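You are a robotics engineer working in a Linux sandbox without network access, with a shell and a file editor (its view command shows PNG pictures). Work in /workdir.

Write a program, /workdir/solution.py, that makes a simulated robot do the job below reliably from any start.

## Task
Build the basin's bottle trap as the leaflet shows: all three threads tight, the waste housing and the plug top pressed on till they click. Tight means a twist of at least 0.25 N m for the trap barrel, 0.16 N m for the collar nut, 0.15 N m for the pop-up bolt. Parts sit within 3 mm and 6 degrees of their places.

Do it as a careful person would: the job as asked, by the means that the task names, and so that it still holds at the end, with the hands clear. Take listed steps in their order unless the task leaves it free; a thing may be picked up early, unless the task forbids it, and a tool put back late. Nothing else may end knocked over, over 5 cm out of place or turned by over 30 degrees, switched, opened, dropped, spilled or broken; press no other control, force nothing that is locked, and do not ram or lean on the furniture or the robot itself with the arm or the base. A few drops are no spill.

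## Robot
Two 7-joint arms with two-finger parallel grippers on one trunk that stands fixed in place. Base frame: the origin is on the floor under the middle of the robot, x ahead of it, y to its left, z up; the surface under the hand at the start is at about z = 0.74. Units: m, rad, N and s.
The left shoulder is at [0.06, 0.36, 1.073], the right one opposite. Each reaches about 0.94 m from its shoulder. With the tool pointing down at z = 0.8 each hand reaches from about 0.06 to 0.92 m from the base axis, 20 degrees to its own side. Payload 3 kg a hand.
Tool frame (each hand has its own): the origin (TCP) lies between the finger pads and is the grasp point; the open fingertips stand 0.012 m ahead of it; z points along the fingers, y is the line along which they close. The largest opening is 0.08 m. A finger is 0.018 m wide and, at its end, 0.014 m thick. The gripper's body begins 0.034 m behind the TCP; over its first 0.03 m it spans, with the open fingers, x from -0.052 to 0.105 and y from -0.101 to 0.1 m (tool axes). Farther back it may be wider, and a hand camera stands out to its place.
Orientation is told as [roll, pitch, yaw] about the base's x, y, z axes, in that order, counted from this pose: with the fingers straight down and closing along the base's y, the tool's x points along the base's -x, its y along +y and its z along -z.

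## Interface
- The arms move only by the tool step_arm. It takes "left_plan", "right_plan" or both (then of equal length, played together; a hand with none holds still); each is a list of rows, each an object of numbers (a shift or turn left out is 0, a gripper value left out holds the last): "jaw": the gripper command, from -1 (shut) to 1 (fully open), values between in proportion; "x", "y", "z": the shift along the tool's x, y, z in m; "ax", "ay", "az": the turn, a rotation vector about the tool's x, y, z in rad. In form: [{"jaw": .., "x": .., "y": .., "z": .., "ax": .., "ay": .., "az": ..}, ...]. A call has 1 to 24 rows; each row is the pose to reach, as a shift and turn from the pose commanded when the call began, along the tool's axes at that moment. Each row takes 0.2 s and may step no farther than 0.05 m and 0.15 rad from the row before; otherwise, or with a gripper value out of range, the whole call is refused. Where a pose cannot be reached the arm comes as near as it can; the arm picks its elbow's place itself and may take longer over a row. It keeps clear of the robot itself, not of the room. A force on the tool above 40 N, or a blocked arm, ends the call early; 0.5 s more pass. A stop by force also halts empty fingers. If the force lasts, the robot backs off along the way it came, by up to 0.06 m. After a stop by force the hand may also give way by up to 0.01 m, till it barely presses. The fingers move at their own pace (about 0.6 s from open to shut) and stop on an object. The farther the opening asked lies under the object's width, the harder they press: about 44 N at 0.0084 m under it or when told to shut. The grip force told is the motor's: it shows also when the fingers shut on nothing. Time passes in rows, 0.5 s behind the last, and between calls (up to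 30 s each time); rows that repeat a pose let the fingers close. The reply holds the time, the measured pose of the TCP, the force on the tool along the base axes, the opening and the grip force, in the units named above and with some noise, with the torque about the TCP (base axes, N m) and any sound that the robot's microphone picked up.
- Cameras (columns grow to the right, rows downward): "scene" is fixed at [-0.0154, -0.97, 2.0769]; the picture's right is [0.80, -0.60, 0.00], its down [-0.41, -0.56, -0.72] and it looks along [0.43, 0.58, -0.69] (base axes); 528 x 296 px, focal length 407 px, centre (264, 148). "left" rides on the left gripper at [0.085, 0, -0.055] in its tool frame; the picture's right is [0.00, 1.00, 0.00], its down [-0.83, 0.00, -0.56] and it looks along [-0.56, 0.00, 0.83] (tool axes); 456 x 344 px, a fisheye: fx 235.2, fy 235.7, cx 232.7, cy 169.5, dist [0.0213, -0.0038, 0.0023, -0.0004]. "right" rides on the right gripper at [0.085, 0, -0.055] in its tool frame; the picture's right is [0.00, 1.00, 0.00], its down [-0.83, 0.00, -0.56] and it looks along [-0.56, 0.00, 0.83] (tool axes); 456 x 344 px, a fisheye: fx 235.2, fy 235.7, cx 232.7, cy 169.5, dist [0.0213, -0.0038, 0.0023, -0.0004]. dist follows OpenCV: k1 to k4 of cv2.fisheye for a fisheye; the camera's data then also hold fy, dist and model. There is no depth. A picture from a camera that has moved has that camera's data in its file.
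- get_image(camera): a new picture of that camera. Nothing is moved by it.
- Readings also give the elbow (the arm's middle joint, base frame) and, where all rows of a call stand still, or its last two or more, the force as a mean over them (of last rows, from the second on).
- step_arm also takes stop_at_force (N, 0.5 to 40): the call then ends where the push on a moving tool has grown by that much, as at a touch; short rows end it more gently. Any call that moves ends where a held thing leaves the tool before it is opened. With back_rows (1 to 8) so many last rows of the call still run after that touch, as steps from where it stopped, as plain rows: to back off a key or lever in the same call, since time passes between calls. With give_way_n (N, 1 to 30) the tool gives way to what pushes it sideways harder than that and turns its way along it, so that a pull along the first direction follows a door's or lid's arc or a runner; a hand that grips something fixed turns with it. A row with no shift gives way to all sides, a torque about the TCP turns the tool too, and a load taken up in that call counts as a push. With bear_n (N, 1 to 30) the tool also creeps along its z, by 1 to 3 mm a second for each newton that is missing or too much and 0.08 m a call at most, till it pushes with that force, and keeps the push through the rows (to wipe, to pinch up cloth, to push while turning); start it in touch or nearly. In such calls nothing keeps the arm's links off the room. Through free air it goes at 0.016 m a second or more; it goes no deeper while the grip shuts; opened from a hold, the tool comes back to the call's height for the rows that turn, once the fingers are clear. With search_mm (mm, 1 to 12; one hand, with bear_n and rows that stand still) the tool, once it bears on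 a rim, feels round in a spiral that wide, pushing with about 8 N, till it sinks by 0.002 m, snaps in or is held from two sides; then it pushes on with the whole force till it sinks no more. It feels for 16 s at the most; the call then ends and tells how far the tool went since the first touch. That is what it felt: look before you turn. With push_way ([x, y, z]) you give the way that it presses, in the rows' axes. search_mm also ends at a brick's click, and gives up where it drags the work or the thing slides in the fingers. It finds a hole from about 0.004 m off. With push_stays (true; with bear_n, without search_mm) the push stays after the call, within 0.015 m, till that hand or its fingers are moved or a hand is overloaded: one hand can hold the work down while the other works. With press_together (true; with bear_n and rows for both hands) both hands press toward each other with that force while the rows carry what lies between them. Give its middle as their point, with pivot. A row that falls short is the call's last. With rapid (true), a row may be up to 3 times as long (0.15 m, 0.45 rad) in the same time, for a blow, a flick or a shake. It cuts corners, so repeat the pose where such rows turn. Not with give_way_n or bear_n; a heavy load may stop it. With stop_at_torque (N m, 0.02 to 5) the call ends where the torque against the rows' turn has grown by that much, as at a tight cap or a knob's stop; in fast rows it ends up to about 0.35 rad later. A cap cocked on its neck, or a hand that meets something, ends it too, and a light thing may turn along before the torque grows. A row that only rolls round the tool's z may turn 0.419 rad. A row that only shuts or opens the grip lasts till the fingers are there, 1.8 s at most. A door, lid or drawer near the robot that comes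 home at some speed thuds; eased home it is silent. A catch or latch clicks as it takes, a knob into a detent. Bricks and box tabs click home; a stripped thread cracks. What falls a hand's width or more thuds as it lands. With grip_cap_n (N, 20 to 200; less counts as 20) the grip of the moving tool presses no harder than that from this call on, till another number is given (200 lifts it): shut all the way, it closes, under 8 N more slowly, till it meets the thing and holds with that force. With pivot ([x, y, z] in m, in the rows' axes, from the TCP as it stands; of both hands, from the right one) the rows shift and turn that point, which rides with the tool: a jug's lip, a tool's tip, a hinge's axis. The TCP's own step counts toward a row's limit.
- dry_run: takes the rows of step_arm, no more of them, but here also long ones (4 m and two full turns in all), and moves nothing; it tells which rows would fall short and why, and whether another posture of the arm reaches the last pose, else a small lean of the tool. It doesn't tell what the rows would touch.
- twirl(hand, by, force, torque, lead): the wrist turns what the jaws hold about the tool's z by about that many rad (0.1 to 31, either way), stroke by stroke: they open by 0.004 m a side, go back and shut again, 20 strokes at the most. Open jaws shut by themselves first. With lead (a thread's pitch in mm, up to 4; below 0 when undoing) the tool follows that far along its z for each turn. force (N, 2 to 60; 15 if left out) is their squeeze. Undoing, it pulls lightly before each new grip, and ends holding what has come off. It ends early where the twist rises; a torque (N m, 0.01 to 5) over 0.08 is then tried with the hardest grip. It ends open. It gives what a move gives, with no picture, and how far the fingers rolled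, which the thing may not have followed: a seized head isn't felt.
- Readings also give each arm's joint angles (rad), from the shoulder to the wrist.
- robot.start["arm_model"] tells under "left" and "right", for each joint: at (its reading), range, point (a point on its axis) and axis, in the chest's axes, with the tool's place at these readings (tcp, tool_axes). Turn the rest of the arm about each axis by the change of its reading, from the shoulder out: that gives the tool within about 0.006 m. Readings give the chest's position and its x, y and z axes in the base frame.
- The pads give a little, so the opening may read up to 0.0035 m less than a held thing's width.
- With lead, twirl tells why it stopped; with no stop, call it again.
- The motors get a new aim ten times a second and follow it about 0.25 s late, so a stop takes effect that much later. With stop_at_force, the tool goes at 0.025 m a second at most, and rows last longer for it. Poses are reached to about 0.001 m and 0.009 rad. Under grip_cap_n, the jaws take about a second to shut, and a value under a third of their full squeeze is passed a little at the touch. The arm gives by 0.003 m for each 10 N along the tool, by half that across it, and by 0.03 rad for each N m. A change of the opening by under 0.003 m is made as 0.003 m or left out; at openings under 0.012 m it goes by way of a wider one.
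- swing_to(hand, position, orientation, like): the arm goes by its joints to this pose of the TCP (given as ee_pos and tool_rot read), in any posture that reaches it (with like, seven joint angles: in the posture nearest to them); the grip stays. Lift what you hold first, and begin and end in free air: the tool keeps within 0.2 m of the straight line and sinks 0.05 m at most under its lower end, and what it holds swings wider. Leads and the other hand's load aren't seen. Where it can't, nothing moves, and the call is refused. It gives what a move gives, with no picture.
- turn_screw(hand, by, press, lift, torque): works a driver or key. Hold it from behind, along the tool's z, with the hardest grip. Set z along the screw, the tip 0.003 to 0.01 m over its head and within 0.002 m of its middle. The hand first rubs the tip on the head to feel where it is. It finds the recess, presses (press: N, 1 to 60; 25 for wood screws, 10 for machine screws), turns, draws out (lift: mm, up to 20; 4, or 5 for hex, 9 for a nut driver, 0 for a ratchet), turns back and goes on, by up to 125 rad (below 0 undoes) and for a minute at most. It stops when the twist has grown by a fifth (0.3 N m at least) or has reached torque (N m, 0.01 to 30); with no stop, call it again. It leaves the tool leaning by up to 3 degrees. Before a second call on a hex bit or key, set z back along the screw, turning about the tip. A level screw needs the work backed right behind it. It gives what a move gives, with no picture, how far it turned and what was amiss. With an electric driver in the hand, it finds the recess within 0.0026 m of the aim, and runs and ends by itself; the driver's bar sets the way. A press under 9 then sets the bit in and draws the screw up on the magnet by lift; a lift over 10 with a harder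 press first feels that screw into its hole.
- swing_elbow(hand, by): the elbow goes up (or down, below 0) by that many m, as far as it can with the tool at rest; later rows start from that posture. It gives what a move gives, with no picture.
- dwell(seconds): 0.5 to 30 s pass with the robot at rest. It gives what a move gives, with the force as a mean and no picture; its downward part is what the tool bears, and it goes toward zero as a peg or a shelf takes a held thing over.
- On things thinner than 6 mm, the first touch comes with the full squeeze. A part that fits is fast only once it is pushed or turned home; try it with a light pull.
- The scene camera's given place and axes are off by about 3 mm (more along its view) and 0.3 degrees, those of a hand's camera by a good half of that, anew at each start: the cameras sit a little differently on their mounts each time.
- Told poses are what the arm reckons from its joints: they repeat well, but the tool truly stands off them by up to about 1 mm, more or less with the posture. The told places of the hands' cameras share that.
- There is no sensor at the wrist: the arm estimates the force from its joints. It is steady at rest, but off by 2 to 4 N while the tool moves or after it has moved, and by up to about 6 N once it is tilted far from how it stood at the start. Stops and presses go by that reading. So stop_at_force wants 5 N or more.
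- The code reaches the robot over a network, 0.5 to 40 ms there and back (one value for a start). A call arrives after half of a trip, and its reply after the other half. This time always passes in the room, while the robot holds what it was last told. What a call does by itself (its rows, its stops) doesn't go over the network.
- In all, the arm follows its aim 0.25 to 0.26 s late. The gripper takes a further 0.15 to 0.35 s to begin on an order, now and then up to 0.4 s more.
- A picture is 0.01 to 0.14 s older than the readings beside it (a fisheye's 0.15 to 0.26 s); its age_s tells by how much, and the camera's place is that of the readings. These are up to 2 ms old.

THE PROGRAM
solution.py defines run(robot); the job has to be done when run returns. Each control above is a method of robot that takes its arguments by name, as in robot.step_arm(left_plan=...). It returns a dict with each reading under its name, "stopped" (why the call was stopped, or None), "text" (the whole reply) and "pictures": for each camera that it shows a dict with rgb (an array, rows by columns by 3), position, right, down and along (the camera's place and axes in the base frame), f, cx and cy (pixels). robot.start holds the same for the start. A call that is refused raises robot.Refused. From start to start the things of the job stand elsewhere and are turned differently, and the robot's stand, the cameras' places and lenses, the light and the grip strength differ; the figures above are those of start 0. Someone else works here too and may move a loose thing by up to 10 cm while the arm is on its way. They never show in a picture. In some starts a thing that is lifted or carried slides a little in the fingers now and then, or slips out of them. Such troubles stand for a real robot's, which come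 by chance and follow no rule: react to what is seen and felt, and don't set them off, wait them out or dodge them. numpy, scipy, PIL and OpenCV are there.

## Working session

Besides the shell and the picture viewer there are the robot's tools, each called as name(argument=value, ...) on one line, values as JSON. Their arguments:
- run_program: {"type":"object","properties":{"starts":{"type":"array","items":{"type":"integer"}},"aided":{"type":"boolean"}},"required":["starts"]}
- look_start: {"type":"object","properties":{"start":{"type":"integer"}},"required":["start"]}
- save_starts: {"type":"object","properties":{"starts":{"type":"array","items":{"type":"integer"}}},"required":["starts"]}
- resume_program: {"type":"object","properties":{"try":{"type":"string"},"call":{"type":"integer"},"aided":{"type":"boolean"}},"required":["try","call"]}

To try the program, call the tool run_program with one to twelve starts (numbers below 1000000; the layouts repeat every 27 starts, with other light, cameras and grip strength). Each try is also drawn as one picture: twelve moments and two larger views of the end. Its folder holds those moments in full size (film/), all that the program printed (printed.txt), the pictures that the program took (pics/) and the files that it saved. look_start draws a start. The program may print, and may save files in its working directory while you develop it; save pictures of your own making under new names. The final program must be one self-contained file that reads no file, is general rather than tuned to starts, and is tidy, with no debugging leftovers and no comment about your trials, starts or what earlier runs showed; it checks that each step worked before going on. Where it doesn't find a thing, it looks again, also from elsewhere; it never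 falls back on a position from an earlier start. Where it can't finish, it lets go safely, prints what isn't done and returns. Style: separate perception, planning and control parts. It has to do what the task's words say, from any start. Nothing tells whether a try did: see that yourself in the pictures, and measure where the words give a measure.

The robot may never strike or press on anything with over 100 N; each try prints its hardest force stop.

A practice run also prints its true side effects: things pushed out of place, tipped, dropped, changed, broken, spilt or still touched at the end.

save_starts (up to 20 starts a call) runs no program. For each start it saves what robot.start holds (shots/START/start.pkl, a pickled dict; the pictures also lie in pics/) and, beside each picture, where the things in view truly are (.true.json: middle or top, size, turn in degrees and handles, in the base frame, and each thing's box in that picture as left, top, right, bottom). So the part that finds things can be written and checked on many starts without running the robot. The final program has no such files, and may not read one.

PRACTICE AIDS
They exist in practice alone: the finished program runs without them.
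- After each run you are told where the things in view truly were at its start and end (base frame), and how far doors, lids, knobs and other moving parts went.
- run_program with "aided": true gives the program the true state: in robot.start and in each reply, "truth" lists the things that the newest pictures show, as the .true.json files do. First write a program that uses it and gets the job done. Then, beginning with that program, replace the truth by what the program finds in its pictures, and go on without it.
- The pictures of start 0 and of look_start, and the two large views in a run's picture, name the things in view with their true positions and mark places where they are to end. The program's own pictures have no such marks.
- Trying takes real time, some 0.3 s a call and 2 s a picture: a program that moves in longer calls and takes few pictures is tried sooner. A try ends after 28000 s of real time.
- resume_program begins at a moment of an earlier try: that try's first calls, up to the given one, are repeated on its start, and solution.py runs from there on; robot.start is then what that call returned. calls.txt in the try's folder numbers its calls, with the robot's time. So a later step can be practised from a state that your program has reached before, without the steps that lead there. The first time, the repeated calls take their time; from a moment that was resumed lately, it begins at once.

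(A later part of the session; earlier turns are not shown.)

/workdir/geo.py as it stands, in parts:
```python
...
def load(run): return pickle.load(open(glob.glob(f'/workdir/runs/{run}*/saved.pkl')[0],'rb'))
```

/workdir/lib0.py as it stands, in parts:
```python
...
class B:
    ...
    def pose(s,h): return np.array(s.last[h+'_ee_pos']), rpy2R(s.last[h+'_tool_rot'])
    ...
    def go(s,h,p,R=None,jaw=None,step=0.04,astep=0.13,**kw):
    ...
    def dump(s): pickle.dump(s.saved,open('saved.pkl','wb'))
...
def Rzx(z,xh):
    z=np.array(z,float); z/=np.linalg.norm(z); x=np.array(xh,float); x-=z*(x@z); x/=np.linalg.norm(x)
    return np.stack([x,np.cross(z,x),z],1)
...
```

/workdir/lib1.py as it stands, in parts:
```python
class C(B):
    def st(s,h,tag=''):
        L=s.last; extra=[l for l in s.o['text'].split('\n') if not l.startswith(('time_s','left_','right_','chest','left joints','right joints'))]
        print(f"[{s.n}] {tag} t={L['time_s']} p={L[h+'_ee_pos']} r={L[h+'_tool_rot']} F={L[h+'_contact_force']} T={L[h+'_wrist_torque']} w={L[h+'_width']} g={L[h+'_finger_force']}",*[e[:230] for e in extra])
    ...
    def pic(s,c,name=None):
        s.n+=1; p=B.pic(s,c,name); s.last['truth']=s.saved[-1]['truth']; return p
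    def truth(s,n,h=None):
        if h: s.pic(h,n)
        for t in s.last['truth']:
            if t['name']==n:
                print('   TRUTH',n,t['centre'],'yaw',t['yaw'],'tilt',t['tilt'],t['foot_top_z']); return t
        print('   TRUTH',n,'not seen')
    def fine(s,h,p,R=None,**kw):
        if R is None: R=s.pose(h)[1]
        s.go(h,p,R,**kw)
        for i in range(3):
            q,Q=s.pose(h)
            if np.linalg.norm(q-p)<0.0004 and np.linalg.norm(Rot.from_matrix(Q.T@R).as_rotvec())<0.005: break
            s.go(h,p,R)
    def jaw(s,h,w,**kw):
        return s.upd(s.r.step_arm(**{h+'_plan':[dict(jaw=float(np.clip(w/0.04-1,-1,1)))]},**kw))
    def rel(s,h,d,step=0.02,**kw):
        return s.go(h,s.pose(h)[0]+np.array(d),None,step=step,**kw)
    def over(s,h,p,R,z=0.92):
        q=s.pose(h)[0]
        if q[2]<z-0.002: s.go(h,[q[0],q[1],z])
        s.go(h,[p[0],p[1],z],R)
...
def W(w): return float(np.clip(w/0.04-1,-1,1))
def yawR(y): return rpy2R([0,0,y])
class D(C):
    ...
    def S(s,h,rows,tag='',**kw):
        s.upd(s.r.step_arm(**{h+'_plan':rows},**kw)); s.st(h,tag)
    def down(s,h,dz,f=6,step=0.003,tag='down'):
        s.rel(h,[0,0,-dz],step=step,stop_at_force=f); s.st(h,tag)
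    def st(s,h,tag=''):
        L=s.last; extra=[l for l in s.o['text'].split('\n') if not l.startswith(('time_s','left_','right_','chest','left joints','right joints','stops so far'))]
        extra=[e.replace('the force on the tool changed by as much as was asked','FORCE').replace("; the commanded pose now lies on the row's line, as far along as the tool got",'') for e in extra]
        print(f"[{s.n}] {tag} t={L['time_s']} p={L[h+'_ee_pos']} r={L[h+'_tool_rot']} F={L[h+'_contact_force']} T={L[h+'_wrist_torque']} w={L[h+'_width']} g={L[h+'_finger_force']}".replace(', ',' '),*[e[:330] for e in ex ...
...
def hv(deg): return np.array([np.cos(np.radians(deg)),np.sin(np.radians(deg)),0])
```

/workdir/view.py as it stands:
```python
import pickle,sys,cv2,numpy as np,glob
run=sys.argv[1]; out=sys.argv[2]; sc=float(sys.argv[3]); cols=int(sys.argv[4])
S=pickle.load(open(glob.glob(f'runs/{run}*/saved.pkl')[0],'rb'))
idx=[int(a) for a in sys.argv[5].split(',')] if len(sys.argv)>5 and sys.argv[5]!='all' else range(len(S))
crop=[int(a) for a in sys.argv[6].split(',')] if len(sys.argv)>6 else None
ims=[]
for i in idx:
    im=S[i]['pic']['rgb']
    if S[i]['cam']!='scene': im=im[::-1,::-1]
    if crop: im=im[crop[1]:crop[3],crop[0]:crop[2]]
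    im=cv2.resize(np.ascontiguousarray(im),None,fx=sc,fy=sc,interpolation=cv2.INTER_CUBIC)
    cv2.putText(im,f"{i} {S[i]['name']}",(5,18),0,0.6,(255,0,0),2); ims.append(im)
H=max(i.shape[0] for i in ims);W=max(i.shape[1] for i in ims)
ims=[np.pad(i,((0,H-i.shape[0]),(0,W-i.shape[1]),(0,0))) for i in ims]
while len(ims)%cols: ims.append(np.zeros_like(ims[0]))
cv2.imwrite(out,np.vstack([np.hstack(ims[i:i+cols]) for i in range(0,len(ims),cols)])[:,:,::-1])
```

```bash
cd /workdir; cat > kin.py <<'E'
import numpy as np
from scipy.spatial.transform import Rotation as Rot
def rotm(a,t):
    K=np.array([[0,-a[2],a[1]],[a[2],0,-a[0]],[-a[1],a[0],0]]); return np.eye(3)+np.sin(t)*K+(1-np.cos(t))*K@K
class Arm:
    def __init__(s,start,h):
        m=start['arm_model'][h]; o=np.array(start['chest position']); 
        s.q0=np.array(m['at']); s.ax=np.array(m['axis']); s.ax/=np.linalg.norm(s.ax,axis=1)[:,None]; s.pt=np.array(m['point'])+o
        s.tcp=np.array(m['tcp'])+o; s.R=Rot.from_matrix(np.array(m['tool_axes']).T).as_matrix(); s.lo,s.hi=np.array(m['range']).T
    def fk(s,q):
        R=np.eye(3); t=np.zeros(3); A=np.zeros((7,3)); P=np.zeros((7,3))
        for i in range(7):
            A[i]=R@s.ax[i]; P[i]=R@s.pt[i]+t
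            M=rotm(s.ax[i],q[i]-s.q0[i]); t=t+R@(s.pt[i]-M@s.pt[i]); R=R@M
        return R@s.tcp+t,R@s.R,A,P
    def ik(s,p,R,q,n=80,margin=0.0,bias=None):
        q=np.array(q,float)
        for it in range(n):
            a,B,A,P=s.fk(q); e=np.r_[p-a,0.3*Rot.from_matrix(R@B.T).as_rotvec()]
            if np.linalg.norm(e)<2e-4 and (bias is None or it>30): return q,True
            J=np.vstack([np.cross(A,a-P).T,0.3*A.T]); Ji=J.T@np.linalg.inv(J@J.T+1e-4*np.eye(6))
            d=Ji@e
            if bias is not None and it<30: d+=0.3*(np.eye(7)-Ji@J)@(bias-q)
            d*=min(1,0.3/(np.abs(d).max()+1e-9)); q=np.clip(q+d,s.lo+margin,s.hi-margin)
        return q,False
E
cat > tmp/ik1.py <<'E'
import sys; sys.path.insert(0,'.')
import pickle,numpy as np
from kin import *
from lib0 import *
np.set_printoptions(precision=2,suppress=True,linewidth=200)
s=pickle.load(open('shots/7/start.pkl','rb')); A=Arm(s,'right'); rng=np.random.default_rng(0)
for P in ([0.74,0.02,0.85],[0.79,0.07,0.85]):
 for up in (1,):
  for g in (0,15,25):
   for az in (0,30,45,60,75,90,110):
    a=np.radians(az); gg=np.radians(g); R=Rzx([np.cos(a)*np.cos(gg),np.sin(a)*np.cos(gg),-np.sin(gg)],[0,0,up])
    sols=[]
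    for k in range(14):
        q,ok=A.ik(np.array(P),R,np.array([0.3,0.6,0,1.2,0,0.5,0])+rng.normal(size=7)*[.4,.3,.8,.3,1.5,.6,1.5],margin=0.05,bias=np.array([0.3,0.6,0,1.2,0,0.8,-0.78]))
        if ok:
            el=A.fk(q)[3][3]
            if not any(np.abs(q-x[0]).max()<0.6 for x in sols) and el[2]>1.0: sols.append((q,el))
    print(P,up,g,az,*[f'{q}{el}' for q,el in sols[:2]])
E
python tmp/ik1.py
```

```text
[0.74, 0.02, 0.85] 1 0 0 [ 0.94  0.97 -0.37  1.59 -2.24  0.93 -0.25][ 0.26 -0.13  1.19]
[0.74, 0.02, 0.85] 1 0 30
[0.74, 0.02, 0.85] 1 0 45 [ 1.48  1.67 -1.23  1.69 -2.81  1.07  1.2 ][ 0.17 -0.06  1.02] [-0.19  1.1   0.74  1.62  2.46  0.76 -0.21][ 0.37 -0.36  1.16]
[0.74, 0.02, 0.85] 1 0 60 [-0.23  1.16  0.8   1.55  1.96  0.69  0.13][ 0.38 -0.38  1.15]
[0.74, 0.02, 0.85] 1 0 75 [-0.2   1.18  0.73  1.46  1.55  0.82  0.49][ 0.38 -0.37  1.14]
[0.74, 0.02, 0.85] 1 0 90 [-0.12  1.23  0.62  1.27  1.26  1.06  0.75][ 0.38 -0.35  1.11]
[0.74, 0.02, 0.85] 1 0 110 [0.05 1.58 0.63 0.56 0.88 1.52 1.11][ 0.37 -0.3   1.  ]
[0.74, 0.02, 0.85] 1 15 0 [ 0.76  0.87 -0.21  1.57 -2.19  0.69 -0.46][ 0.28 -0.17  1.22]
[0.74, 0.02, 0.85] 1 15 30
[0.74, 0.02, 0.85] 1 15 45 [0.08 0.92 0.47 1.56 2.58 0.52 0.03][ 0.35 -0.3   1.21]
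[0.74, 0.02, 0.85] 1 15 60 [-0.09  1.02  0.68  1.53  1.96  0.46  0.32][ 0.37 -0.34  1.18]
[0.74, 0.02, 0.85] 1 15 75 [-0.07  1.03  0.6   1.49  1.5   0.65  0.67][ 0.37 -0.34  1.18]
[0.74, 0.02, 0.85] 1 15 90 [-0.02  1.09  0.49  1.34  1.21  0.93  0.87][ 0.37 -0.33  1.16]
[0.74, 0.02, 0.85] 1 15 110 [0.06 1.33 0.45 0.85 0.88 1.36 1.08][ 0.38 -0.31  1.07]
[0.74, 0.02, 0.85] 1 25 0 [ 0.7   0.85 -0.19  1.54 -2.03  0.5  -0.65][ 0.29 -0.18  1.22] [ 1.22  1.41 -0.84  1.11  2.31 -0.31  2.03][ 0.23 -0.08  1.07]
[0.74, 0.02, 0.85] 1 25 30
[0.74, 0.02, 0.85] 1 25 45 [-0.38  1.46  1.11  1.36 -2.77  0.11 -1.67][ 0.38 -0.41  1.07] [0.24 0.88 0.33 1.48 2.5  0.31 0.25][ 0.34 -0.26  1.21]
[0.74, 0.02, 0.85] 1 25 60 [0.01 0.96 0.61 1.5  1.81 0.3  0.56][ 0.36 -0.31  1.2 ] [ 2.81 -1.37 -1.92  1.54  1.15 -0.13  0.68][ 0.38 -0.39  1.11]
[0.74, 0.02, 0.85] 1 25 75 [0.04 0.95 0.49 1.5  1.41 0.56 0.86][ 0.36 -0.31  1.2 ]
[0.74, 0.02, 0.85] 1 25 90 [0.07 1.01 0.39 1.36 1.14 0.85 0.99][ 0.37 -0.31  1.18]
[0.74, 0.02, 0.85] 1 25 110 [0.11 1.23 0.35 0.94 0.84 1.28 1.1 ][ 0.38 -0.3   1.11]
[0.79, 0.07, 0.85] 1 0 0 [ 1.31  1.68 -1.36  1.2  -1.16  0.25 -0.38][ 0.22 -0.08  1.02] [ 1.03  1.24 -0.63  1.19 -1.93  0.69 -0.36][ 0.27 -0.11  1.11]
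[0.79, 0.07, 0.85] 1 0 30 [-0.07  1.32  0.85  1.3   2.81  0.72 -0.59][ 0.38 -0.32  1.1 ]
[0.79, 0.07, 0.85] 1 0 45 [-0.06  1.31  0.84  1.23  2.36  0.56 -0.18][ 0.38 -0.32  1.1 ]
[0.79, 0.07, 0.85] 1 0 60 [-0.1   1.37  0.91  1.18  1.74  0.53  0.28][ 0.38 -0.33  1.09]
[0.79, 0.07, 0.85] 1 0 75 [-0.04  1.37  0.77  1.08  1.36  0.75  0.69][ 0.38 -0.31  1.08]
[0.79, 0.07, 0.85] 1 0 90 [0.08 1.53 0.7  0.71 1.05 1.08 1.02][ 0.37 -0.28  1.02]
[0.79, 0.07, 0.85] 1 0 110
[0.79, 0.07, 0.85] 1 15 0 [ 0.92  1.15 -0.54  1.18 -1.79  0.44 -0.62][ 0.29 -0.13  1.14] [ 1.25  1.54 -1.27  1.25 -0.85  0.03 -0.84][ 0.24 -0.08  1.06]
[0.79, 0.07, 0.85] 1 15 30
[0.79, 0.07, 0.85] 1 15 45 [0.16 1.16 0.56 1.13 2.45 0.3  0.07][ 0.37 -0.27  1.14]
[0.79, 0.07, 0.85] 1 15 60 [0.02 1.25 0.79 1.17 1.63 0.3  0.56][ 0.38 -0.3   1.12]
[0.79, 0.07, 0.85] 1 15 75 [0.07 1.23 0.61 1.13 1.28 0.61 0.91][ 0.38 -0.29  1.12]
[0.79, 0.07, 0.85] 1 15 90 [0.12 1.36 0.53 0.85 1.   0.95 1.12][ 0.38 -0.28  1.07]
[0.79, 0.07, 0.85] 1 15 110
[0.79, 0.07, 0.85] 1 25 0 [ 0.91  1.15 -0.59  1.18 -1.43  0.26 -0.94][ 0.29 -0.14  1.14]
[0.79, 0.07, 0.85] 1 25 30 [ 0.14  1.2   0.54  1.04 -2.71  0.18 -0.95][ 0.37 -0.27  1.12]
[0.79, 0.07, 0.85] 1 25 45 [-0.06  1.63  1.44  1.14  0.85 -0.41  0.81][ 0.38 -0.3   1.05] [ 0.02  1.47  0.79  0.82 -2.32 -0.14 -1.8 ][ 0.38 -0.29  1.05]
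[0.79, 0.07, 0.85] 1 25 60 [0.14 1.16 0.62 1.18 1.43 0.23 0.92][ 0.37 -0.27  1.14]
[0.79, 0.07, 0.85] 1 25 75 [0.17 1.16 0.47 1.13 1.18 0.56 1.12][ 0.37 -0.27  1.13]
[0.79, 0.07, 0.85] 1 25 90 [0.18 1.28 0.42 0.89 0.94 0.9  1.23][ 0.37 -0.27  1.09]
[0.79, 0.07, 0.85] 1 25 110
```

```bash
cd /workdir; cat > e10.py <<'E'
def run(robot):
    b=D(robot); h='left'; g='right'
    B0=np.array([0.74,0.02,0])
    def tr():
        b.truth('trap barrel',g); b.truth('trap base'); 
    F=b.last[h+'_contact_force'][2]; z=b.pose(h)[0][2]
    b.S(h,[dict(z=-F*0.0005)]*2,'unload')
    b.jaw(h,0.052)
    b.S(h,[dict(az=-0.4*k) for k in range(1,11)],'back')
    b.fine(h,B0+Z*0.868,yawR(0.5)); b.jaw(h,0)
    b.go(h,B0+Z*0.948,step=0.015); b.st(h,'lifted')
    gam=np.radians(8); R=Rzx(hv(75)*np.cos(gam)-Z*np.sin(gam),Z); p=B0+Z*0.850-hv(75)*0.005
    b.go(g,[0.62,-0.25,1.0],yawR(-1.4),jaw=1.0); b.st(g,'pre')
    b.go(g,p-R[:,2]*0.08+Z*0.03,R); b.st(g,'side'); tr()
    b.go(g,p-R[:,2]*0.06,R); b.go(g,p,R,step=0.01,stop_at_force=8); b.st(g,'in'); tr()
    b.jaw(g,0); b.st(g,'grip'); b.st(h,'left'); tr()
    for i in range(12):
        b.S(h,[dict(az=0.1)]*5,'turn'); b.st(g,'   R'); tr()
    b.dump()
E
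cat lib0.py lib1.py e10.py > solution.py
```

```text
(no output)
```

resume_program(try="014_start7", call=141, aided=true)

```text
start 7: the program ran to its end; ended at 196 s after 39 calls; force stops 0; side effects: bt base is still touched; bt barrel is still touched; picture: runs/015_start7/film.png
truly, at the start (base frame, m): hair sieve middle [0.637, 0.0, 0.777], turned -66.0 degrees; base seal middle [0.672, 0.155, 0.759], turned -90.0 degrees; dip tube middle [0.774, 0.129, 0.797], turned -51.0 degrees; tube washer middle [0.743, 0.36, 0.751], turned 114.0 degrees; waste gasket middle [0.672, -0.205, 0.76], turned -90.0 degrees; strainer flange middle [0.789, -0.172, 0.757], turned 176.0 degrees; trap barrel middle [0.62, 0.368, 0.77], turned 153.0 degrees; collar nut middle [0.639, -0.113, 0.758], turned 26.0 degrees; waste housing middle [0.775, -0.067, 0.769], turned 81.0 degrees; pop-up bolt middle [0.706, -0.317, 0.759], turned 85.0 degrees; plug top middle [0.81, -0.326, 0.758], turned -170.0 degrees; trap base middle [0.74, 0.02, 0.776], turned -90.0 degrees; grey draining board middle [0.74, 0.02, 0.755], turned -90.0 degrees
truly, at the end (base frame, m): base seal middle [0.741, 0.02, 0.871], turned -104.0 degrees; dip tube middle [0.774, 0.129, 0.797], turned -51.0 degrees; tube washer middle [0.743, 0.36, 0.751], turned 114.0 degrees; waste gasket middle [0.672, -0.205, 0.76], turned -90.0 degrees; strainer flange middle [0.789, -0.172, 0.757], turned 176.0 degrees; trap barrel middle [0.745, 0.037, 0.91], turned 75.0 degrees; collar nut middle [0.639, -0.113, 0.758], turned 26.0 degrees; waste housing middle [0.775, -0.067, 0.769], turned 81.0 degrees; trap base middle [0.74, 0.02, 0.855], turned -97.0 degrees; grey draining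 board middle [0.74, 0.02, 0.755], turned -90.0 degrees; bottle trap leaflet middle [1.018, -0.089, 0.873], turned -95.0 degrees
[0.007 1.429 -1.849] F=[0.7 1.0 1.0] T=[0.02 0.32 -0.61] w=0.0546 g=28.9
   TRUTH trap barrel [0.746, 0.037, 0.91] yaw 75.0 tilt 0 [0.874, 0.947]
   TRUTH trap base [0.741, 0.02, 0.855] yaw -98.0 tilt 0 [0.827, 0.884]
[28] turn t=188.0 p=[0.74 0.0198 0.9476] r=[-0.002 -0.002 -0.192] F=[-0.3 0.5 -1.7] T=[-0.16 0.22 0.54] w=0.0392 g=28.4
[28]    R t=188.0 p=[0.7391 0.0151 0.8491] r=[0.026 1.429 -1.827] F=[-1.6 1.5 1.5] T=[-0.04 0.2 -0.75] w=0.0546 g=29.4
   TRUTH trap barrel [0.745, 0.037, 0.91] yaw 75.0 tilt 0 [0.874, 0.946]
   TRUTH trap base [0.74, 0.02, 0.855] yaw -97.0 tilt 0 [0.827, 0.883]
[30] turn t=189.5 p=[0.74 0.02 0.9479] r=[-0.003 -0.002 -0.298] F=[-1.3 -0.1 -2.0] T=[-0.03 0.17 0.27] w=0.0394 g=28.9
[30]    R t=189.5 p=[0.7391 0.0151 0.8493] r=[0.031 1.429 -1.817] F=[-1.5 1.0 0.7] T=[0.08 -0.02 -0.41] w=0.0546 g=28.7
   TRUTH trap barrel [0.745, 0.037, 0.91] yaw 75.0 tilt 0 [0.874, 0.946]
   TRUTH trap base [0.74, 0.02, 0.855] yaw -97.0 tilt 0 [0.827, 0.883]
[32] turn t=191.0 p=[0.74 0.02 0.9478] r=[-0.003 -0.002 -0.405] F=[-0.5 0.1 -0.8] T=[0.11 0.17 0.08] w=0.0389 g=28.4
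[32]    R t=191.0 p=[0.739 0.015 0.8491] r=[0.031 1.43 -1.812] F=[-1.0 0.6 0.3] T=[0.07 0.15 -0.11] w=0.0546 g=28.8
   TRUTH trap barrel [0.745, 0.037, 0.91] yaw 75.0 tilt 0 [0.874, 0.946]
   TRUTH trap base [0.74, 0.02, 0.855] yaw -97.0 tilt 0 [0.827, 0.883]
[34] turn t=192.5 p=[0.7398 0.0201 0.9477] r=[-0.003 0.0 -0.482] F=[-0.7 0.0 -0.4] T=[0.19 0.27 0.39] w=0.0389 g=27.4
[34]    R t=192.5 p=[0.7392 0.0148 0.8485] r=[0.012 1.429 -1.84] F=[0.2 -0.1 0.7] T=[-0.08 0.19 -0.4] w=0.0546 g=29.0
   TRUTH trap barrel [0.745, 0.037, 0.91] yaw 75.0 tilt 0 [0.874, 0.946]
   TRUTH trap base [0.741, 0.02, 0.855] yaw -97.0 tilt 0 [0.827, 0.883]
[36] turn t=194.0 p=[0.7403 0.0199 0.9478] r=[-0.002 0.0 -0.594] F=[-0.6 0.6 -2.0] T=[-0.01 0.05 0.65] w=0.0392 g=28.5
[36]    R t=194.0 p=[0.739 0.015 0.8486] r=[0.028 1.429 -1.826] F=[-1.9 -0.3 0.7] T=[0.09 0.0 -0.76] w=0.0546 g=28.9
   TRUTH trap barrel [0.745, 0.037, 0.91] yaw 75.0 tilt 0 [0.874, 0.946]
   TRUTH trap base [0.74, 0.02, 0.855] yaw -97.0 tilt 0 [0.827, 0.883]
[38] turn t=195.5 p=[0.7404 0.02 0.9478] r=[-0.004 0.002 -0.7] F=[0.3 -0.5 -1.3] T=[0.11 0.22 0.45] w=0.0394 g=28.6
[38]    R t=195.5 p=[0.739 0.0151 0.8486] r=[0.04 1.427 -1.808] F=[-1.5 0.7 0.3] T=[0.03 -0.06 -0.59] w=0.0546 g=29.2
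   TRUTH trap barrel [0.745, 0.037, 0.91] yaw 75.0 tilt 0 [0.874, 0.946]
   TRUTH trap base [0.74, 0.02, 0.855] yaw -97.0 tilt 0 [0.827, 0.883]
```

```bash
cd /workdir; head -42 runs/015_start7/printed.txt
```

```text
[1] unload t=155.7 p=[0.7405 0.0195 0.867] r=[0.002 0.005 2.681] F=[0.3 -0.7 2.7] T=[0.0 0.29 0.12] w=0.0389 g=28.8
[3] back t=159.3 p=[0.7397 0.0202 0.865] r=[-0.002 -0.002 0.403] F=[-0.2 0.3 0.1] T=[0.04 -0.01 0.04] w=0.0519 g=0.0
[7] lifted t=164.8 p=[0.7402 0.0198 0.9478] r=[-0.001 0.002 0.497] F=[0.0 -0.4 -4.0] T=[0.1 0.21 0.14] w=0.0394 g=29.5
[8] pre t=167.9 p=[0.6201 -0.2499 1.0002] r=[0.002 -0.003 -1.4] F=[-2.8 0.0 0.5] T=[0.1 -0.27 0.01] w=0.0801 g=0.0
[9] side t=171.2 p=[0.7184 -0.0616 0.8917] r=[-0.026 1.433 -1.857] F=[-1.3 0.1 0.6] T=[-0.04 0.07 -0.06] w=0.0801 g=0.0
   TRUTH trap barrel [0.744, 0.037, 0.91] yaw 76.0 tilt 0 [0.874, 0.947]
   TRUTH trap base [0.74, 0.02, 0.855] yaw -96.0 tilt 0 [0.827, 0.884]
[12] in t=175.7 p=[0.7382 0.0146 0.8492] r=[0.047 1.428 -1.789] F=[-0.7 -1.2 0.2] T=[0.12 0.18 0.12] w=0.0801 g=0.0
   TRUTH trap barrel [0.744, 0.037, 0.91] yaw 76.0 tilt 0 [0.874, 0.947]
   TRUTH trap base [0.74, 0.02, 0.855] yaw -96.0 tilt 0 [0.827, 0.884]
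[14] grip t=177.4 p=[0.7391 0.0149 0.8496] r=[0.049 1.428 -1.787] F=[-1.6 0.6 1.3] T=[-0.1 0.18 -0.15] w=0.0546 g=28.6
[14] left t=177.4 p=[0.7403 0.0199 0.9477] r=[-0.002 0.002 0.498] F=[-0.4 0.4 -2.1] T=[-0.08 0.09 0.16] w=0.0394 g=29.2
   TRUTH trap barrel [0.744, 0.037, 0.91] yaw 76.0 tilt 0 [0.874, 0.947]
   TRUTH trap base [0.74, 0.02, 0.855] yaw -96.0 tilt 0 [0.827, 0.884]
[16] turn t=178.9 p=[0.7405 0.0198 0.9479] r=[-0.003 0.0 0.408] F=[-1.4 0.8 -2.2] T=[-0.08 0.07 0.46] w=0.0392 g=27.9
[16]    R t=178.9 p=[0.7392 0.0148 0.8497] r=[0.051 1.428 -1.794] F=[-1.7 0.8 -0.1] T=[0.21 0.07 -0.36] w=0.0546 g=29.1
   TRUTH trap barrel [0.745, 0.037, 0.91] yaw 75.0 tilt 0 [0.874, 0.947]
   TRUTH trap base [0.74, 0.02, 0.856] yaw -97.0 tilt 0 [0.827, 0.884]
[18] turn t=180.4 p=[0.7403 0.0199 0.948] r=[-0.005 -0.002 0.307] F=[1.2 0.2 -2.0] T=[-0.04 0.08 0.74] w=0.0389 g=27.4
[18]    R t=180.4 p=[0.7391 0.0149 0.8497] r=[0.071 1.428 -1.782] F=[-3.0 0.4 0.7] T=[0.13 -0.11 -0.63] w=0.0546 g=28.5
   TRUTH trap barrel [0.745, 0.037, 0.911] yaw 75.0 tilt 0 [0.874, 0.947]
   TRUTH trap base [0.74, 0.02, 0.856] yaw -97.0 tilt 0 [0.827, 0.884]
[20] turn t=181.9 p=[0.7402 0.0194 0.9479] r=[0.0 -0.002 0.204] F=[-1.0 1.6 -2.0] T=[-0.17 0.11 0.56] w=0.0392 g=29.1
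[20]    R t=181.9 p=[0.7394 0.0147 0.8496] r=[0.037 1.428 -1.815] F=[-0.9 0.3 -0.1] T=[0.24 0.07 -0.59] w=0.0546 g=28.1
   TRUTH trap barrel [0.745, 0.036, 0.91] yaw 75.0 tilt 0 [0.874, 0.946]
   TRUTH trap base [0.741, 0.02, 0.855] yaw -97.0 tilt 0 [0.827, 0.883]
[22] turn t=183.4 p=[0.7403 0.0195 0.9479] r=[-0.003 -0.003 0.103] F=[-1.0 2.3 -1.6] T=[-0.08 0.07 0.38] w=0.0394 g=29.1
[22]    R t=183.4 p=[0.7393 0.0147 0.8495] r=[0.033 1.429 -1.815] F=[-0.8 0.1 0.6] T=[0.08 0.08 -0.42] w=0.0546 g=28.9
   TRUTH trap barrel [0.745, 0.037, 0.91] yaw 75.0 tilt 0 [0.874, 0.946]
   TRUTH trap base [0.741, 0.02, 0.855] yaw -97.0 tilt 0 [0.827, 0.883]
[24] turn t=184.9 p=[0.7402 0.0197 0.9478] r=[0.0 -0.004 -0.002] F=[1.0 1.6 -2.2] T=[-0.18 0.17 0.25] w=0.0389 g=28.2
[24]    R t=184.9 p=[0.7393 0.0153 0.8494] r=[0.038 1.431 -1.804] F=[-1.6 -0.5 1.4] T=[0.27 0.02 -0.23] w=0.0546 g=29.3
   TRUTH trap barrel [0.745, 0.037, 0.91] yaw 75.0 tilt 0 [0.874, 0.946]
   TRUTH trap base [0.74, 0.02, 0.855] yaw -97.0 tilt 0 [0.827, 0.883]
[26] turn t=186.5 p=[0.7397 0.0196 0.948] r=[-0.002 0.0 -0.091] F=[-1.1 1.0 -2.2] T=[-0.15 0.29 0.55] w=0.0389 g=27.3
[26]    R t=186.5 p=[0.7395 0.015 0.8495] r=[0.007 1.429 -1.849] F=[0.7 1.0 1.0] T=[0.02 0.32 -0.61] w=0.0546 g=28.9
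   TRUTH trap barrel [0.746, 0.037, 0.91] yaw 75.0 tilt 0 [0.874, 0.947]
   TRUTH trap base [0.741, 0.02, 0.855] yaw -98.0 tilt 0 [0.827, 0.884]
[28] turn t=188.0 p=[0.74 0.0198 0.9476] r=[-0.002 -0.002 -0.192] F=[-0.3 0.5 -1.7] T=[-0.16 0.22 0.54] w=0.0392 g=28.4
[28]    R t=188.0 p=[0.7391 0.0151 0.8491] r=[0.026 1.429 -1.827] F=[-1.6 1.5 1.5] T=[-0.04 0.2 -0.75] w=0.0546 g=29.4
   TRUTH trap barrel [0.745, 0.037, 0.91] yaw 75.0 tilt 0 [0.874, 0.946]
   TRUTH trap base [0.74, 0.02, 0.855] yaw -97.0 tilt 0 [0.827, 0.883]
```

```bash
cd /workdir; cat > e11.py <<'E'
def run(robot):
    b=D(robot); h='left'; g='right'
    B0=np.array([0.74,0.02,0])
    b.jaw(g,0.08); p,R=b.pose(g); b.go(g,p-R[:,2]*0.08); b.go(g,[0.55,-0.3,1.03],yawR(-1.4))
    b.fine(h,B0+Z*0.900,step=0.015); b.down(h,0.04,6,0.004); b.truth('trap base',h); b.jaw(h,0.055); b.rel(h,[0,0,0.05])
    c=np.array([0.774,0.129,0.834]); b.over(h,c,yawR(0),0.92); b.go(h,c+Z*0.04,jaw=W(0.05)); b.truth('dip tube',h)
    b.fine(h,c,yawR(0),step=0.01); b.jaw(h,0); b.st(h,'grip')
    b.over(h,B0,yawR(0),0.975); b.fine(h,B0+Z*0.960,yawR(0),step=0.01); b.truth('dip tube',h); b.truth('trap barrel')
    b.down(h,0.1,6,0.005); b.truth('dip tube',h)
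    b.down(h,0.02,12,0.003); b.truth('dip tube',h)
    b.jaw(h,0.05); b.rel(h,[0,0,0.05]); b.truth('dip tube',h)
    c=np.array([0.743,0.36,0.7612]); b.over(h,c,yawR(0),0.96); b.go(h,c+Z*0.02); b.truth('tube washer',h); b.fine(h,c,yawR(0),step=0.005)
    b.st(h,'at washer'); b.pic(h,'open')
    b.dump()
E
cat lib0.py lib1.py e11.py > solution.py
```

```text
(no output)
```

resume_program(try="015_start7", call=158, aided=true)

```text
start 7: the program ran to its end; ended at 226 s after 42 calls; force stops 0; side effects: none; picture: runs/016_start7/film.png
truly, at the start (base frame, m): hair sieve middle [0.637, 0.0, 0.777], turned -66.0 degrees; base seal middle [0.672, 0.155, 0.759], turned -90.0 degrees; dip tube middle [0.774, 0.129, 0.797], turned -51.0 degrees; tube washer middle [0.743, 0.36, 0.751], turned 114.0 degrees; waste gasket middle [0.672, -0.205, 0.76], turned -90.0 degrees; strainer flange middle [0.789, -0.172, 0.757], turned 176.0 degrees; trap barrel middle [0.62, 0.368, 0.77], turned 153.0 degrees; collar nut middle [0.639, -0.113, 0.758], turned 26.0 degrees; waste housing middle [0.775, -0.067, 0.769], turned 81.0 degrees; pop-up bolt middle [0.706, -0.317, 0.759], turned 85.0 degrees; plug top middle [0.81, -0.326, 0.758], turned -170.0 degrees; trap base middle [0.74, 0.02, 0.776], turned -90.0 degrees; grey draining board middle [0.74, 0.02, 0.755], turned -90.0 degrees
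truly, at the end (base frame, m): base seal middle [0.74, 0.019, 0.792], turned -104.0 degrees; dip tube middle [0.74, 0.02, 0.859], turned -51.0 degrees; tube washer middle [0.743, 0.36, 0.751], turned 114.0 degrees; waste gasket middle [0.672, -0.205, 0.76], turned -90.0 degrees; strainer flange middle [0.789, -0.172, 0.757], turned 176.0 degrees; trap barrel middle [0.745, 0.037, 0.831], turned 75.0 degrees; collar nut middle [0.639, -0.113, 0.758], turned 26.0 degrees; waste housing middle [0.775, -0.067, 0.769], turned 81.0 degrees; pop-up bolt middle [0.705, -0.312, 0.759], turned 96.0 degrees; plug top middle [0.81, -0.326, 0.758], turned -170.0 degrees; trap base middle [0.74, 0.02, 0.776], turned -97.0 degrees; grey draining board middle [0.74, 0.02, 0.755], turned -90.0 degrees
[8] down t=191.1 p=[0.7402 0.0202 0.8684] r=[-0.004 0.0 0.4] F=[-0.5 0.8 1.2] T=[-0.03 0.15 0.15] w=0.0392 g=28.3 stopped in row 10 (left hand): FORCE
   TRUTH trap base [0.74, 0.02, 0.776] yaw -97.0 tilt 0 [0.748, 0.804]
   TRUTH dip tube [0.774, 0.129, 0.797] yaw -51.0 tilt 0 [0.748, 0.846]
[19] grip t=202.3 p=[0.7742 0.1285 0.834] r=[-0.002 -0.009 0.003] F=[1.0 0.1 0.0] T=[0.04 0.24 0.1] w=0.0319 g=28.8
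   TRUTH dip tube [0.739, 0.02, 0.923] yaw -51.0 tilt 0 [0.874, 0.972]
   TRUTH trap barrel [0.745, 0.037, 0.831] yaw 75.0 tilt 0 [0.795, 0.867]
[27] down t=212.5 p=[0.7396 0.0191 0.8959] r=[0.007 -0.005 -0.005] F=[0.9 -0.7 1.5] T=[0.09 0.2 0.19] w=0.0319 g=28.9 stopped in row 15 (left hand): FORCE
   TRUTH dip tube [0.74, 0.02, 0.859] yaw -51.0 tilt 0 [0.81, 0.908]
[29] down t=213.9 p=[0.7401 0.019 0.8959] r=[0.007 -0.005 -0.005] F=[0.4 -0.1 1.1] T=[0.03 0.11 0.18] w=0.0319 g=28.8 stopped in row 4 (left hand): FORCE
   TRUTH dip tube [0.74, 0.02, 0.859] yaw -51.0 tilt 1 [0.81, 0.908]
   TRUTH dip tube [0.74, 0.02, 0.859] yaw -51.0 tilt 0 [0.81, 0.908]
   TRUTH tube washer [0.743, 0.36, 0.751] yaw 114.0 tilt 0 [0.748, 0.755]
[41] at washer t=225.6 p=[0.7428 0.3605 0.7619] r=[0.005 0.003 0.002] F=[-1.8 -0.2 0.5] T=[0.0 -0.11 0.12] w=0.0497 g=0.0
```

```bash
cd /workdir; cat > e12.py <<'E'
def run(robot):
    b=D(robot); h='left'; g='right'
    c=np.array([0.743,0.36,0.7612])
    for w in (0.0375,0.036,0.034,0.031):
        b.jaw(h,w); b.st(h,f'grip {w}'); b.pic(h,f'g{w}')
        b.rel(h,[0,0,0.012],step=0.004); t=b.truth('tube washer',h); print(t['size'])
        b.fine(h,c,yawR(0),step=0.004); b.jaw(h,0.05)
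    b.dump()
E
cat lib0.py lib1.py e12.py > solution.py
```

```text
(no output)
```

resume_program(try="016_start7", call=200, aided=true)

```text
start 7: the program ran to its end; ended at 257 s after 36 calls; force stops 3, the hardest at 46 N; side effects: none; picture: runs/017_start7/film.png
truly, at the start (base frame, m): hair sieve middle [0.637, 0.0, 0.777], turned -66.0 degrees; base seal middle [0.672, 0.155, 0.759], turned -90.0 degrees; dip tube middle [0.774, 0.129, 0.797], turned -51.0 degrees; tube washer middle [0.743, 0.36, 0.751], turned 114.0 degrees; waste gasket middle [0.672, -0.205, 0.76], turned -90.0 degrees; strainer flange middle [0.789, -0.172, 0.757], turned 176.0 degrees; trap barrel middle [0.62, 0.368, 0.77], turned 153.0 degrees; collar nut middle [0.639, -0.113, 0.758], turned 26.0 degrees; waste housing middle [0.775, -0.067, 0.769], turned 81.0 degrees; pop-up bolt middle [0.706, -0.317, 0.759], turned 85.0 degrees; plug top middle [0.81, -0.326, 0.758], turned -170.0 degrees; trap base middle [0.74, 0.02, 0.776], turned -90.0 degrees; grey draining board middle [0.74, 0.02, 0.755], turned -90.0 degrees
truly, at the end (base frame, m): base seal middle [0.741, 0.02, 0.792], turned -104.0 degrees; dip tube middle [0.74, 0.02, 0.859], turned -51.0 degrees; tube washer middle [0.747, 0.364, 0.751], turned 124.0 degrees; waste gasket middle [0.672, -0.205, 0.76], turned -90.0 degrees; strainer flange middle [0.789, -0.172, 0.757], turned 176.0 degrees; trap barrel middle [0.745, 0.037, 0.831], turned 75.0 degrees; collar nut middle [0.639, -0.113, 0.758], turned 26.0 degrees; waste housing middle [0.775, -0.067, 0.769], turned 81.0 degrees; pop-up bolt middle [0.705, -0.311, 0.759], turned 96.0 degrees; plug top middle [0.81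, -0.326, 0.758], turned -170.0 degrees; trap base middle [0.74, 0.02, 0.776], turned -97.0 degrees; grey draining board middle [0.74, 0.02, 0.755], turned -90.0 degrees
[1] grip 0.0375 t=226.5 p=[0.7429 0.3607 0.7618] r=[0.005 0.004 0.002] F=[-1.7 -0.4 0.7] T=[0.01 -0.09 0.13] w=0.0282 g=0.7
   TRUTH tube washer [0.743, 0.361, 0.751] yaw 114.0 tilt 0 [0.748, 0.755]
[0.039, 0.039, 0.007]
STOP stopped in row 2 (left hand): the force on the tool passed its limit at 46 N (the readings are from after the stop); the commanded pose is now the mea
[10] grip 0.036 t=234.1 p=[0.7445 0.3604 0.7671] r=[0.014 0.0 0.005] F=[-0.6 -0.1 1.8] T=[0.04 0.01 0.06] w=0.0361 g=0.5
   TRUTH tube washer [0.744, 0.362, 0.751] yaw 118.0 tilt 0 [0.748, 0.755]
[0.039, 0.039, 0.007]
STOP stopped in row 2 (left hand): the force on the tool passed its limit at 44 N (the readings are from after the stop); the commanded pose is now the mea
[19] grip 0.034 t=242.5 p=[0.7442 0.3604 0.7671] r=[0.007 -0.003 0.005] F=[0.6 0.5 1.0] T=[0.02 0.23 0.05] w=0.0341 g=0.5
   TRUTH tube washer [0.746, 0.363, 0.751] yaw 119.0 tilt 0 [0.748, 0.755]
[0.039, 0.039, 0.007]
[28] grip 0.031 t=250.5 p=[0.745 0.3603 0.7672] r=[0.014 -0.005 0.004] F=[0.0 0.0 0.8] T=[0.0 -0.01 0.1] w=0.031 g=0.5
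   TRUTH tube washer [0.748, 0.364, 0.751] yaw 124.0 tilt 0 [0.748, 0.755]
[0.039, 0.039, 0.007]
STOP stopped in row 2 (left hand): the force on the tool passed its limit at 43 N (the readings are from after the stop); the commanded pose is now the mea
```

```bash
cd /workdir; python view.py 017 tmp/a.png 2 4 all 150,40,306,180
```

```text
(no output)
```

View /workdir/tmp/a.png

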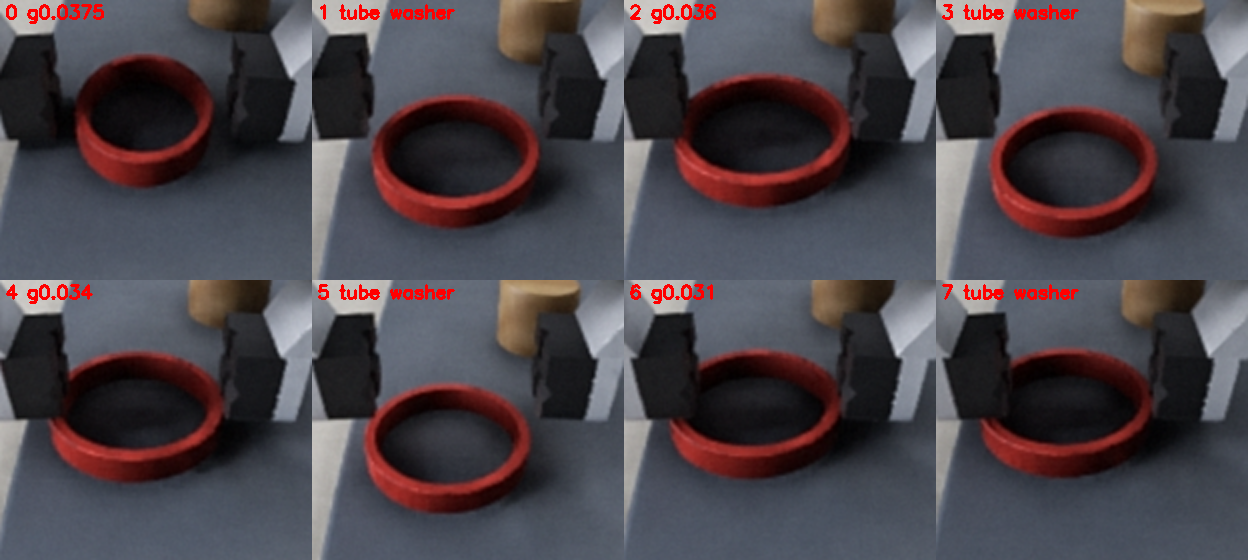

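```bash
cd /workdir; cat > e12.py <<'E'
def run(robot):
    b=D(robot); h='left'; g='right'
    c=np.array([0.743,0.3605,0.7606])
    b.fine(h,c,yawR(0),step=0.004)
    for w in (0.036,0.034,0.031,0.026):
        b.jaw(h,0.043); b.S(h,[dict(jaw=W(w))]*4,f'grip {w}'); b.pic(h,f'g{w}')
        b.rel(h,[0,0,0.012],step=0.004); b.st(h,'up'); t=b.truth('tube washer',h); print(t['size'])
        b.jaw(h,0.05); t=b.truth('tube washer',h); c[:2]=t['centre'][:2]; b.fine(h,c,yawR(0),step=0.004,stop_at_force=6); 
    b.dump()
E
cat lib0.py lib1.py e12.py > solution.py
```

```text
(no output)
```

resume_program(try="016_start7", call=200, aided=true)

```text
start 7: the program ran to its end; ended at 260 s after 45 calls; force stops 0; side effects: none; picture: runs/018_start7/film.png
truly, at the start (base frame, m): hair sieve middle [0.637, 0.0, 0.777], turned -66.0 degrees; base seal middle [0.672, 0.155, 0.759], turned -90.0 degrees; dip tube middle [0.774, 0.129, 0.797], turned -51.0 degrees; tube washer middle [0.743, 0.36, 0.751], turned 114.0 degrees; waste gasket middle [0.672, -0.205, 0.76], turned -90.0 degrees; strainer flange middle [0.789, -0.172, 0.757], turned 176.0 degrees; trap barrel middle [0.62, 0.368, 0.77], turned 153.0 degrees; collar nut middle [0.639, -0.113, 0.758], turned 26.0 degrees; waste housing middle [0.775, -0.067, 0.769], turned 81.0 degrees; pop-up bolt middle [0.706, -0.317, 0.759], turned 85.0 degrees; plug top middle [0.81, -0.326, 0.758], turned -170.0 degrees; trap base middle [0.74, 0.02, 0.776], turned -90.0 degrees; grey draining board middle [0.74, 0.02, 0.755], turned -90.0 degrees
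truly, at the end (base frame, m): base seal middle [0.74, 0.019, 0.792], turned -104.0 degrees; dip tube middle [0.74, 0.02, 0.859], turned -51.0 degrees; tube washer middle [0.744, 0.361, 0.751], turned 124.0 degrees; waste gasket middle [0.672, -0.205, 0.76], turned -90.0 degrees; strainer flange middle [0.789, -0.172, 0.757], turned 176.0 degrees; trap barrel middle [0.745, 0.037, 0.831], turned 75.0 degrees; collar nut middle [0.639, -0.113, 0.758], turned 26.0 degrees; waste housing middle [0.775, -0.067, 0.769], turned 81.0 degrees; pop-up bolt middle [0.705, -0.312, 0.759], turned 96.0 degrees; plug top middle [0.81, -0.326, 0.758], turned -170.0 degrees; trap base middle [0.74, 0.02, 0.776], turned -97.0 degrees; grey draining board middle [0.74, 0.02, 0.755], turned -90.0 degrees
[6] grip 0.036 t=231.0 p=[0.7429 0.3604 0.7608] r=[0.0 -0.004 0.002] F=[-1.5 0.2 1.0] T=[0.02 -0.01 0.11] w=0.0361 g=0.7
[8] up t=232.1 p=[0.7427 0.3603 0.7727] r=[0.0 -0.004 0.002] F=[-1.6 -0.1 -0.4] T=[0.09 -0.08 0.14] w=0.0359 g=0.2
   TRUTH tube washer [0.743, 0.361, 0.751] yaw 121.0 tilt 0 [0.748, 0.755]
[0.039, 0.039, 0.007]
   TRUTH tube washer [0.743, 0.361, 0.751] yaw 121.0 tilt 0 [0.748, 0.755]
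[17] grip 0.034 t=239.5 p=[0.7429 0.361 0.7609] r=[0.0 -0.002 0.002] F=[-1.3 -0.2 2.1] T=[0.12 0.12 0.13] w=0.0339 g=0.6
[19] up t=240.6 p=[0.7424 0.3608 0.7729] r=[0.0 -0.003 0.002] F=[-0.8 -0.3 -0.8] T=[0.21 0.13 0.04] w=0.0339 g=0.1
   TRUTH tube washer [0.743, 0.361, 0.751] yaw 124.0 tilt 0 [0.748, 0.755]
[0.039, 0.039, 0.007]
   TRUTH tube washer [0.743, 0.361, 0.751] yaw 124.0 tilt 0 [0.748, 0.755]
[25] grip 0.031 t=245.8 p=[0.7434 0.3609 0.761] r=[-0.001 0.005 0.002] F=[-0.7 0.4 0.3] T=[0.02 0.12 0.14] w=0.0312 g=1.4
[27] up t=246.9 p=[0.7436 0.3607 0.7723] r=[-0.002 0.007 0.002] F=[-1.0 1.7 -1.1] T=[-0.12 0.02 0.19] w=0.0308 g=0.0
   TRUTH tube washer [0.744, 0.361, 0.751] yaw 124.0 tilt 0 [0.748, 0.755]
[0.039, 0.039, 0.007]
   TRUTH tube washer [0.744, 0.361, 0.751] yaw 124.0 tilt 0 [0.748, 0.755]
[36] grip 0.026 t=254.0 p=[0.7435 0.3611 0.761] r=[0.0 -0.003 0.002] F=[-1.0 0.8 2.9] T=[0.09 0.09 0.05] w=0.0262 g=1.8
[38] up t=255.1 p=[0.7433 0.3609 0.7726] r=[0.0 -0.003 0.002] F=[0.7 -0.1 0.0] T=[0.13 0.14 0.06] w=0.0257 g=0.1
   TRUTH tube washer [0.744, 0.361, 0.751] yaw 124.0 tilt 0 [0.748, 0.755]
[0.039, 0.039, 0.007]
   TRUTH tube washer [0.744, 0.361, 0.751] yaw 124.0 tilt 0 [0.748, 0.755]
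```

```bash
cd /workdir; python view.py 018 tmp/a.png 2 3 all 150,40,306,180
```

```text
(no output)
```

View /workdir/tmp/a.png

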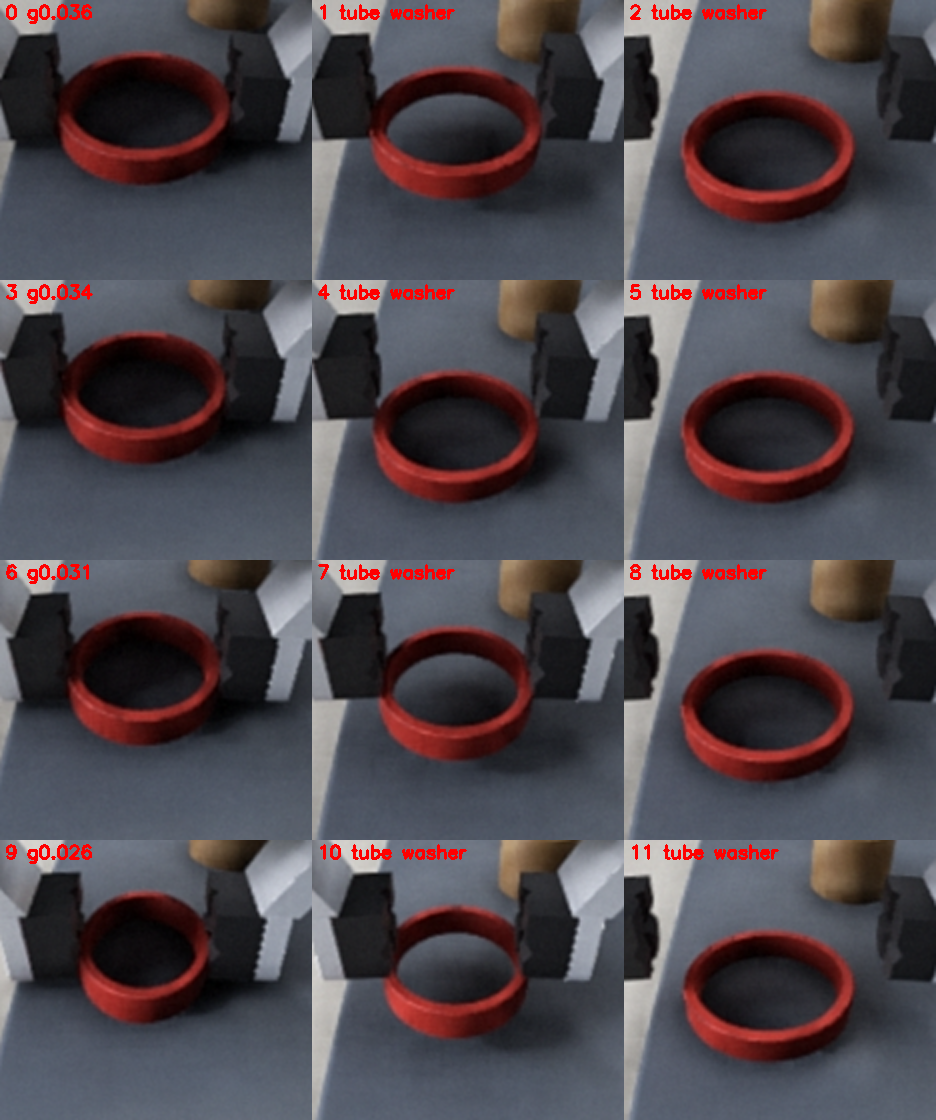

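```bash
cd /workdir; cat > e12.py <<'E'
import time
def run(robot):
    b=D(robot); h='left'; g='right'
    B0=np.array([0.74,0.02,0])
    b.rel(h,[0,0,0.02]); c=np.array([0.743,0.3605+0.016,0.7632])
    b.go(h,c+Z*0.012,yawR(0),jaw=W(0.014)); b.fine(h,c,yawR(0),step=0.004)
    b.jaw(h,0.0,grip_cap_n=20); b.S(h,[dict()]*2,'grip'); b.truth('tube washer',h)
    b.rel(h,[0,0,0.02]); b.st(h); b.truth('tube washer',h)
    b.over(h,B0+[0,0.0175,0],yawR(0),0.94); b.fine(h,B0+[0,0.0175,0.928],yawR(0),step=0.01); time.sleep(0.3); b.st(h); b.truth('tube washer',h); b.truth('dip tube')
    b.down(h,0.012,5,0.002); time.sleep(0.3); b.truth('tube washer',h)
    b.jaw(h,0.012); time.sleep(0.3); b.truth('tube washer',h); b.rel(h,[0,0,0.02]); b.truth('tube washer',h)
    b.dump()
E
cat lib0.py lib1.py e12.py > solution.py
```

```text
(no output)
```

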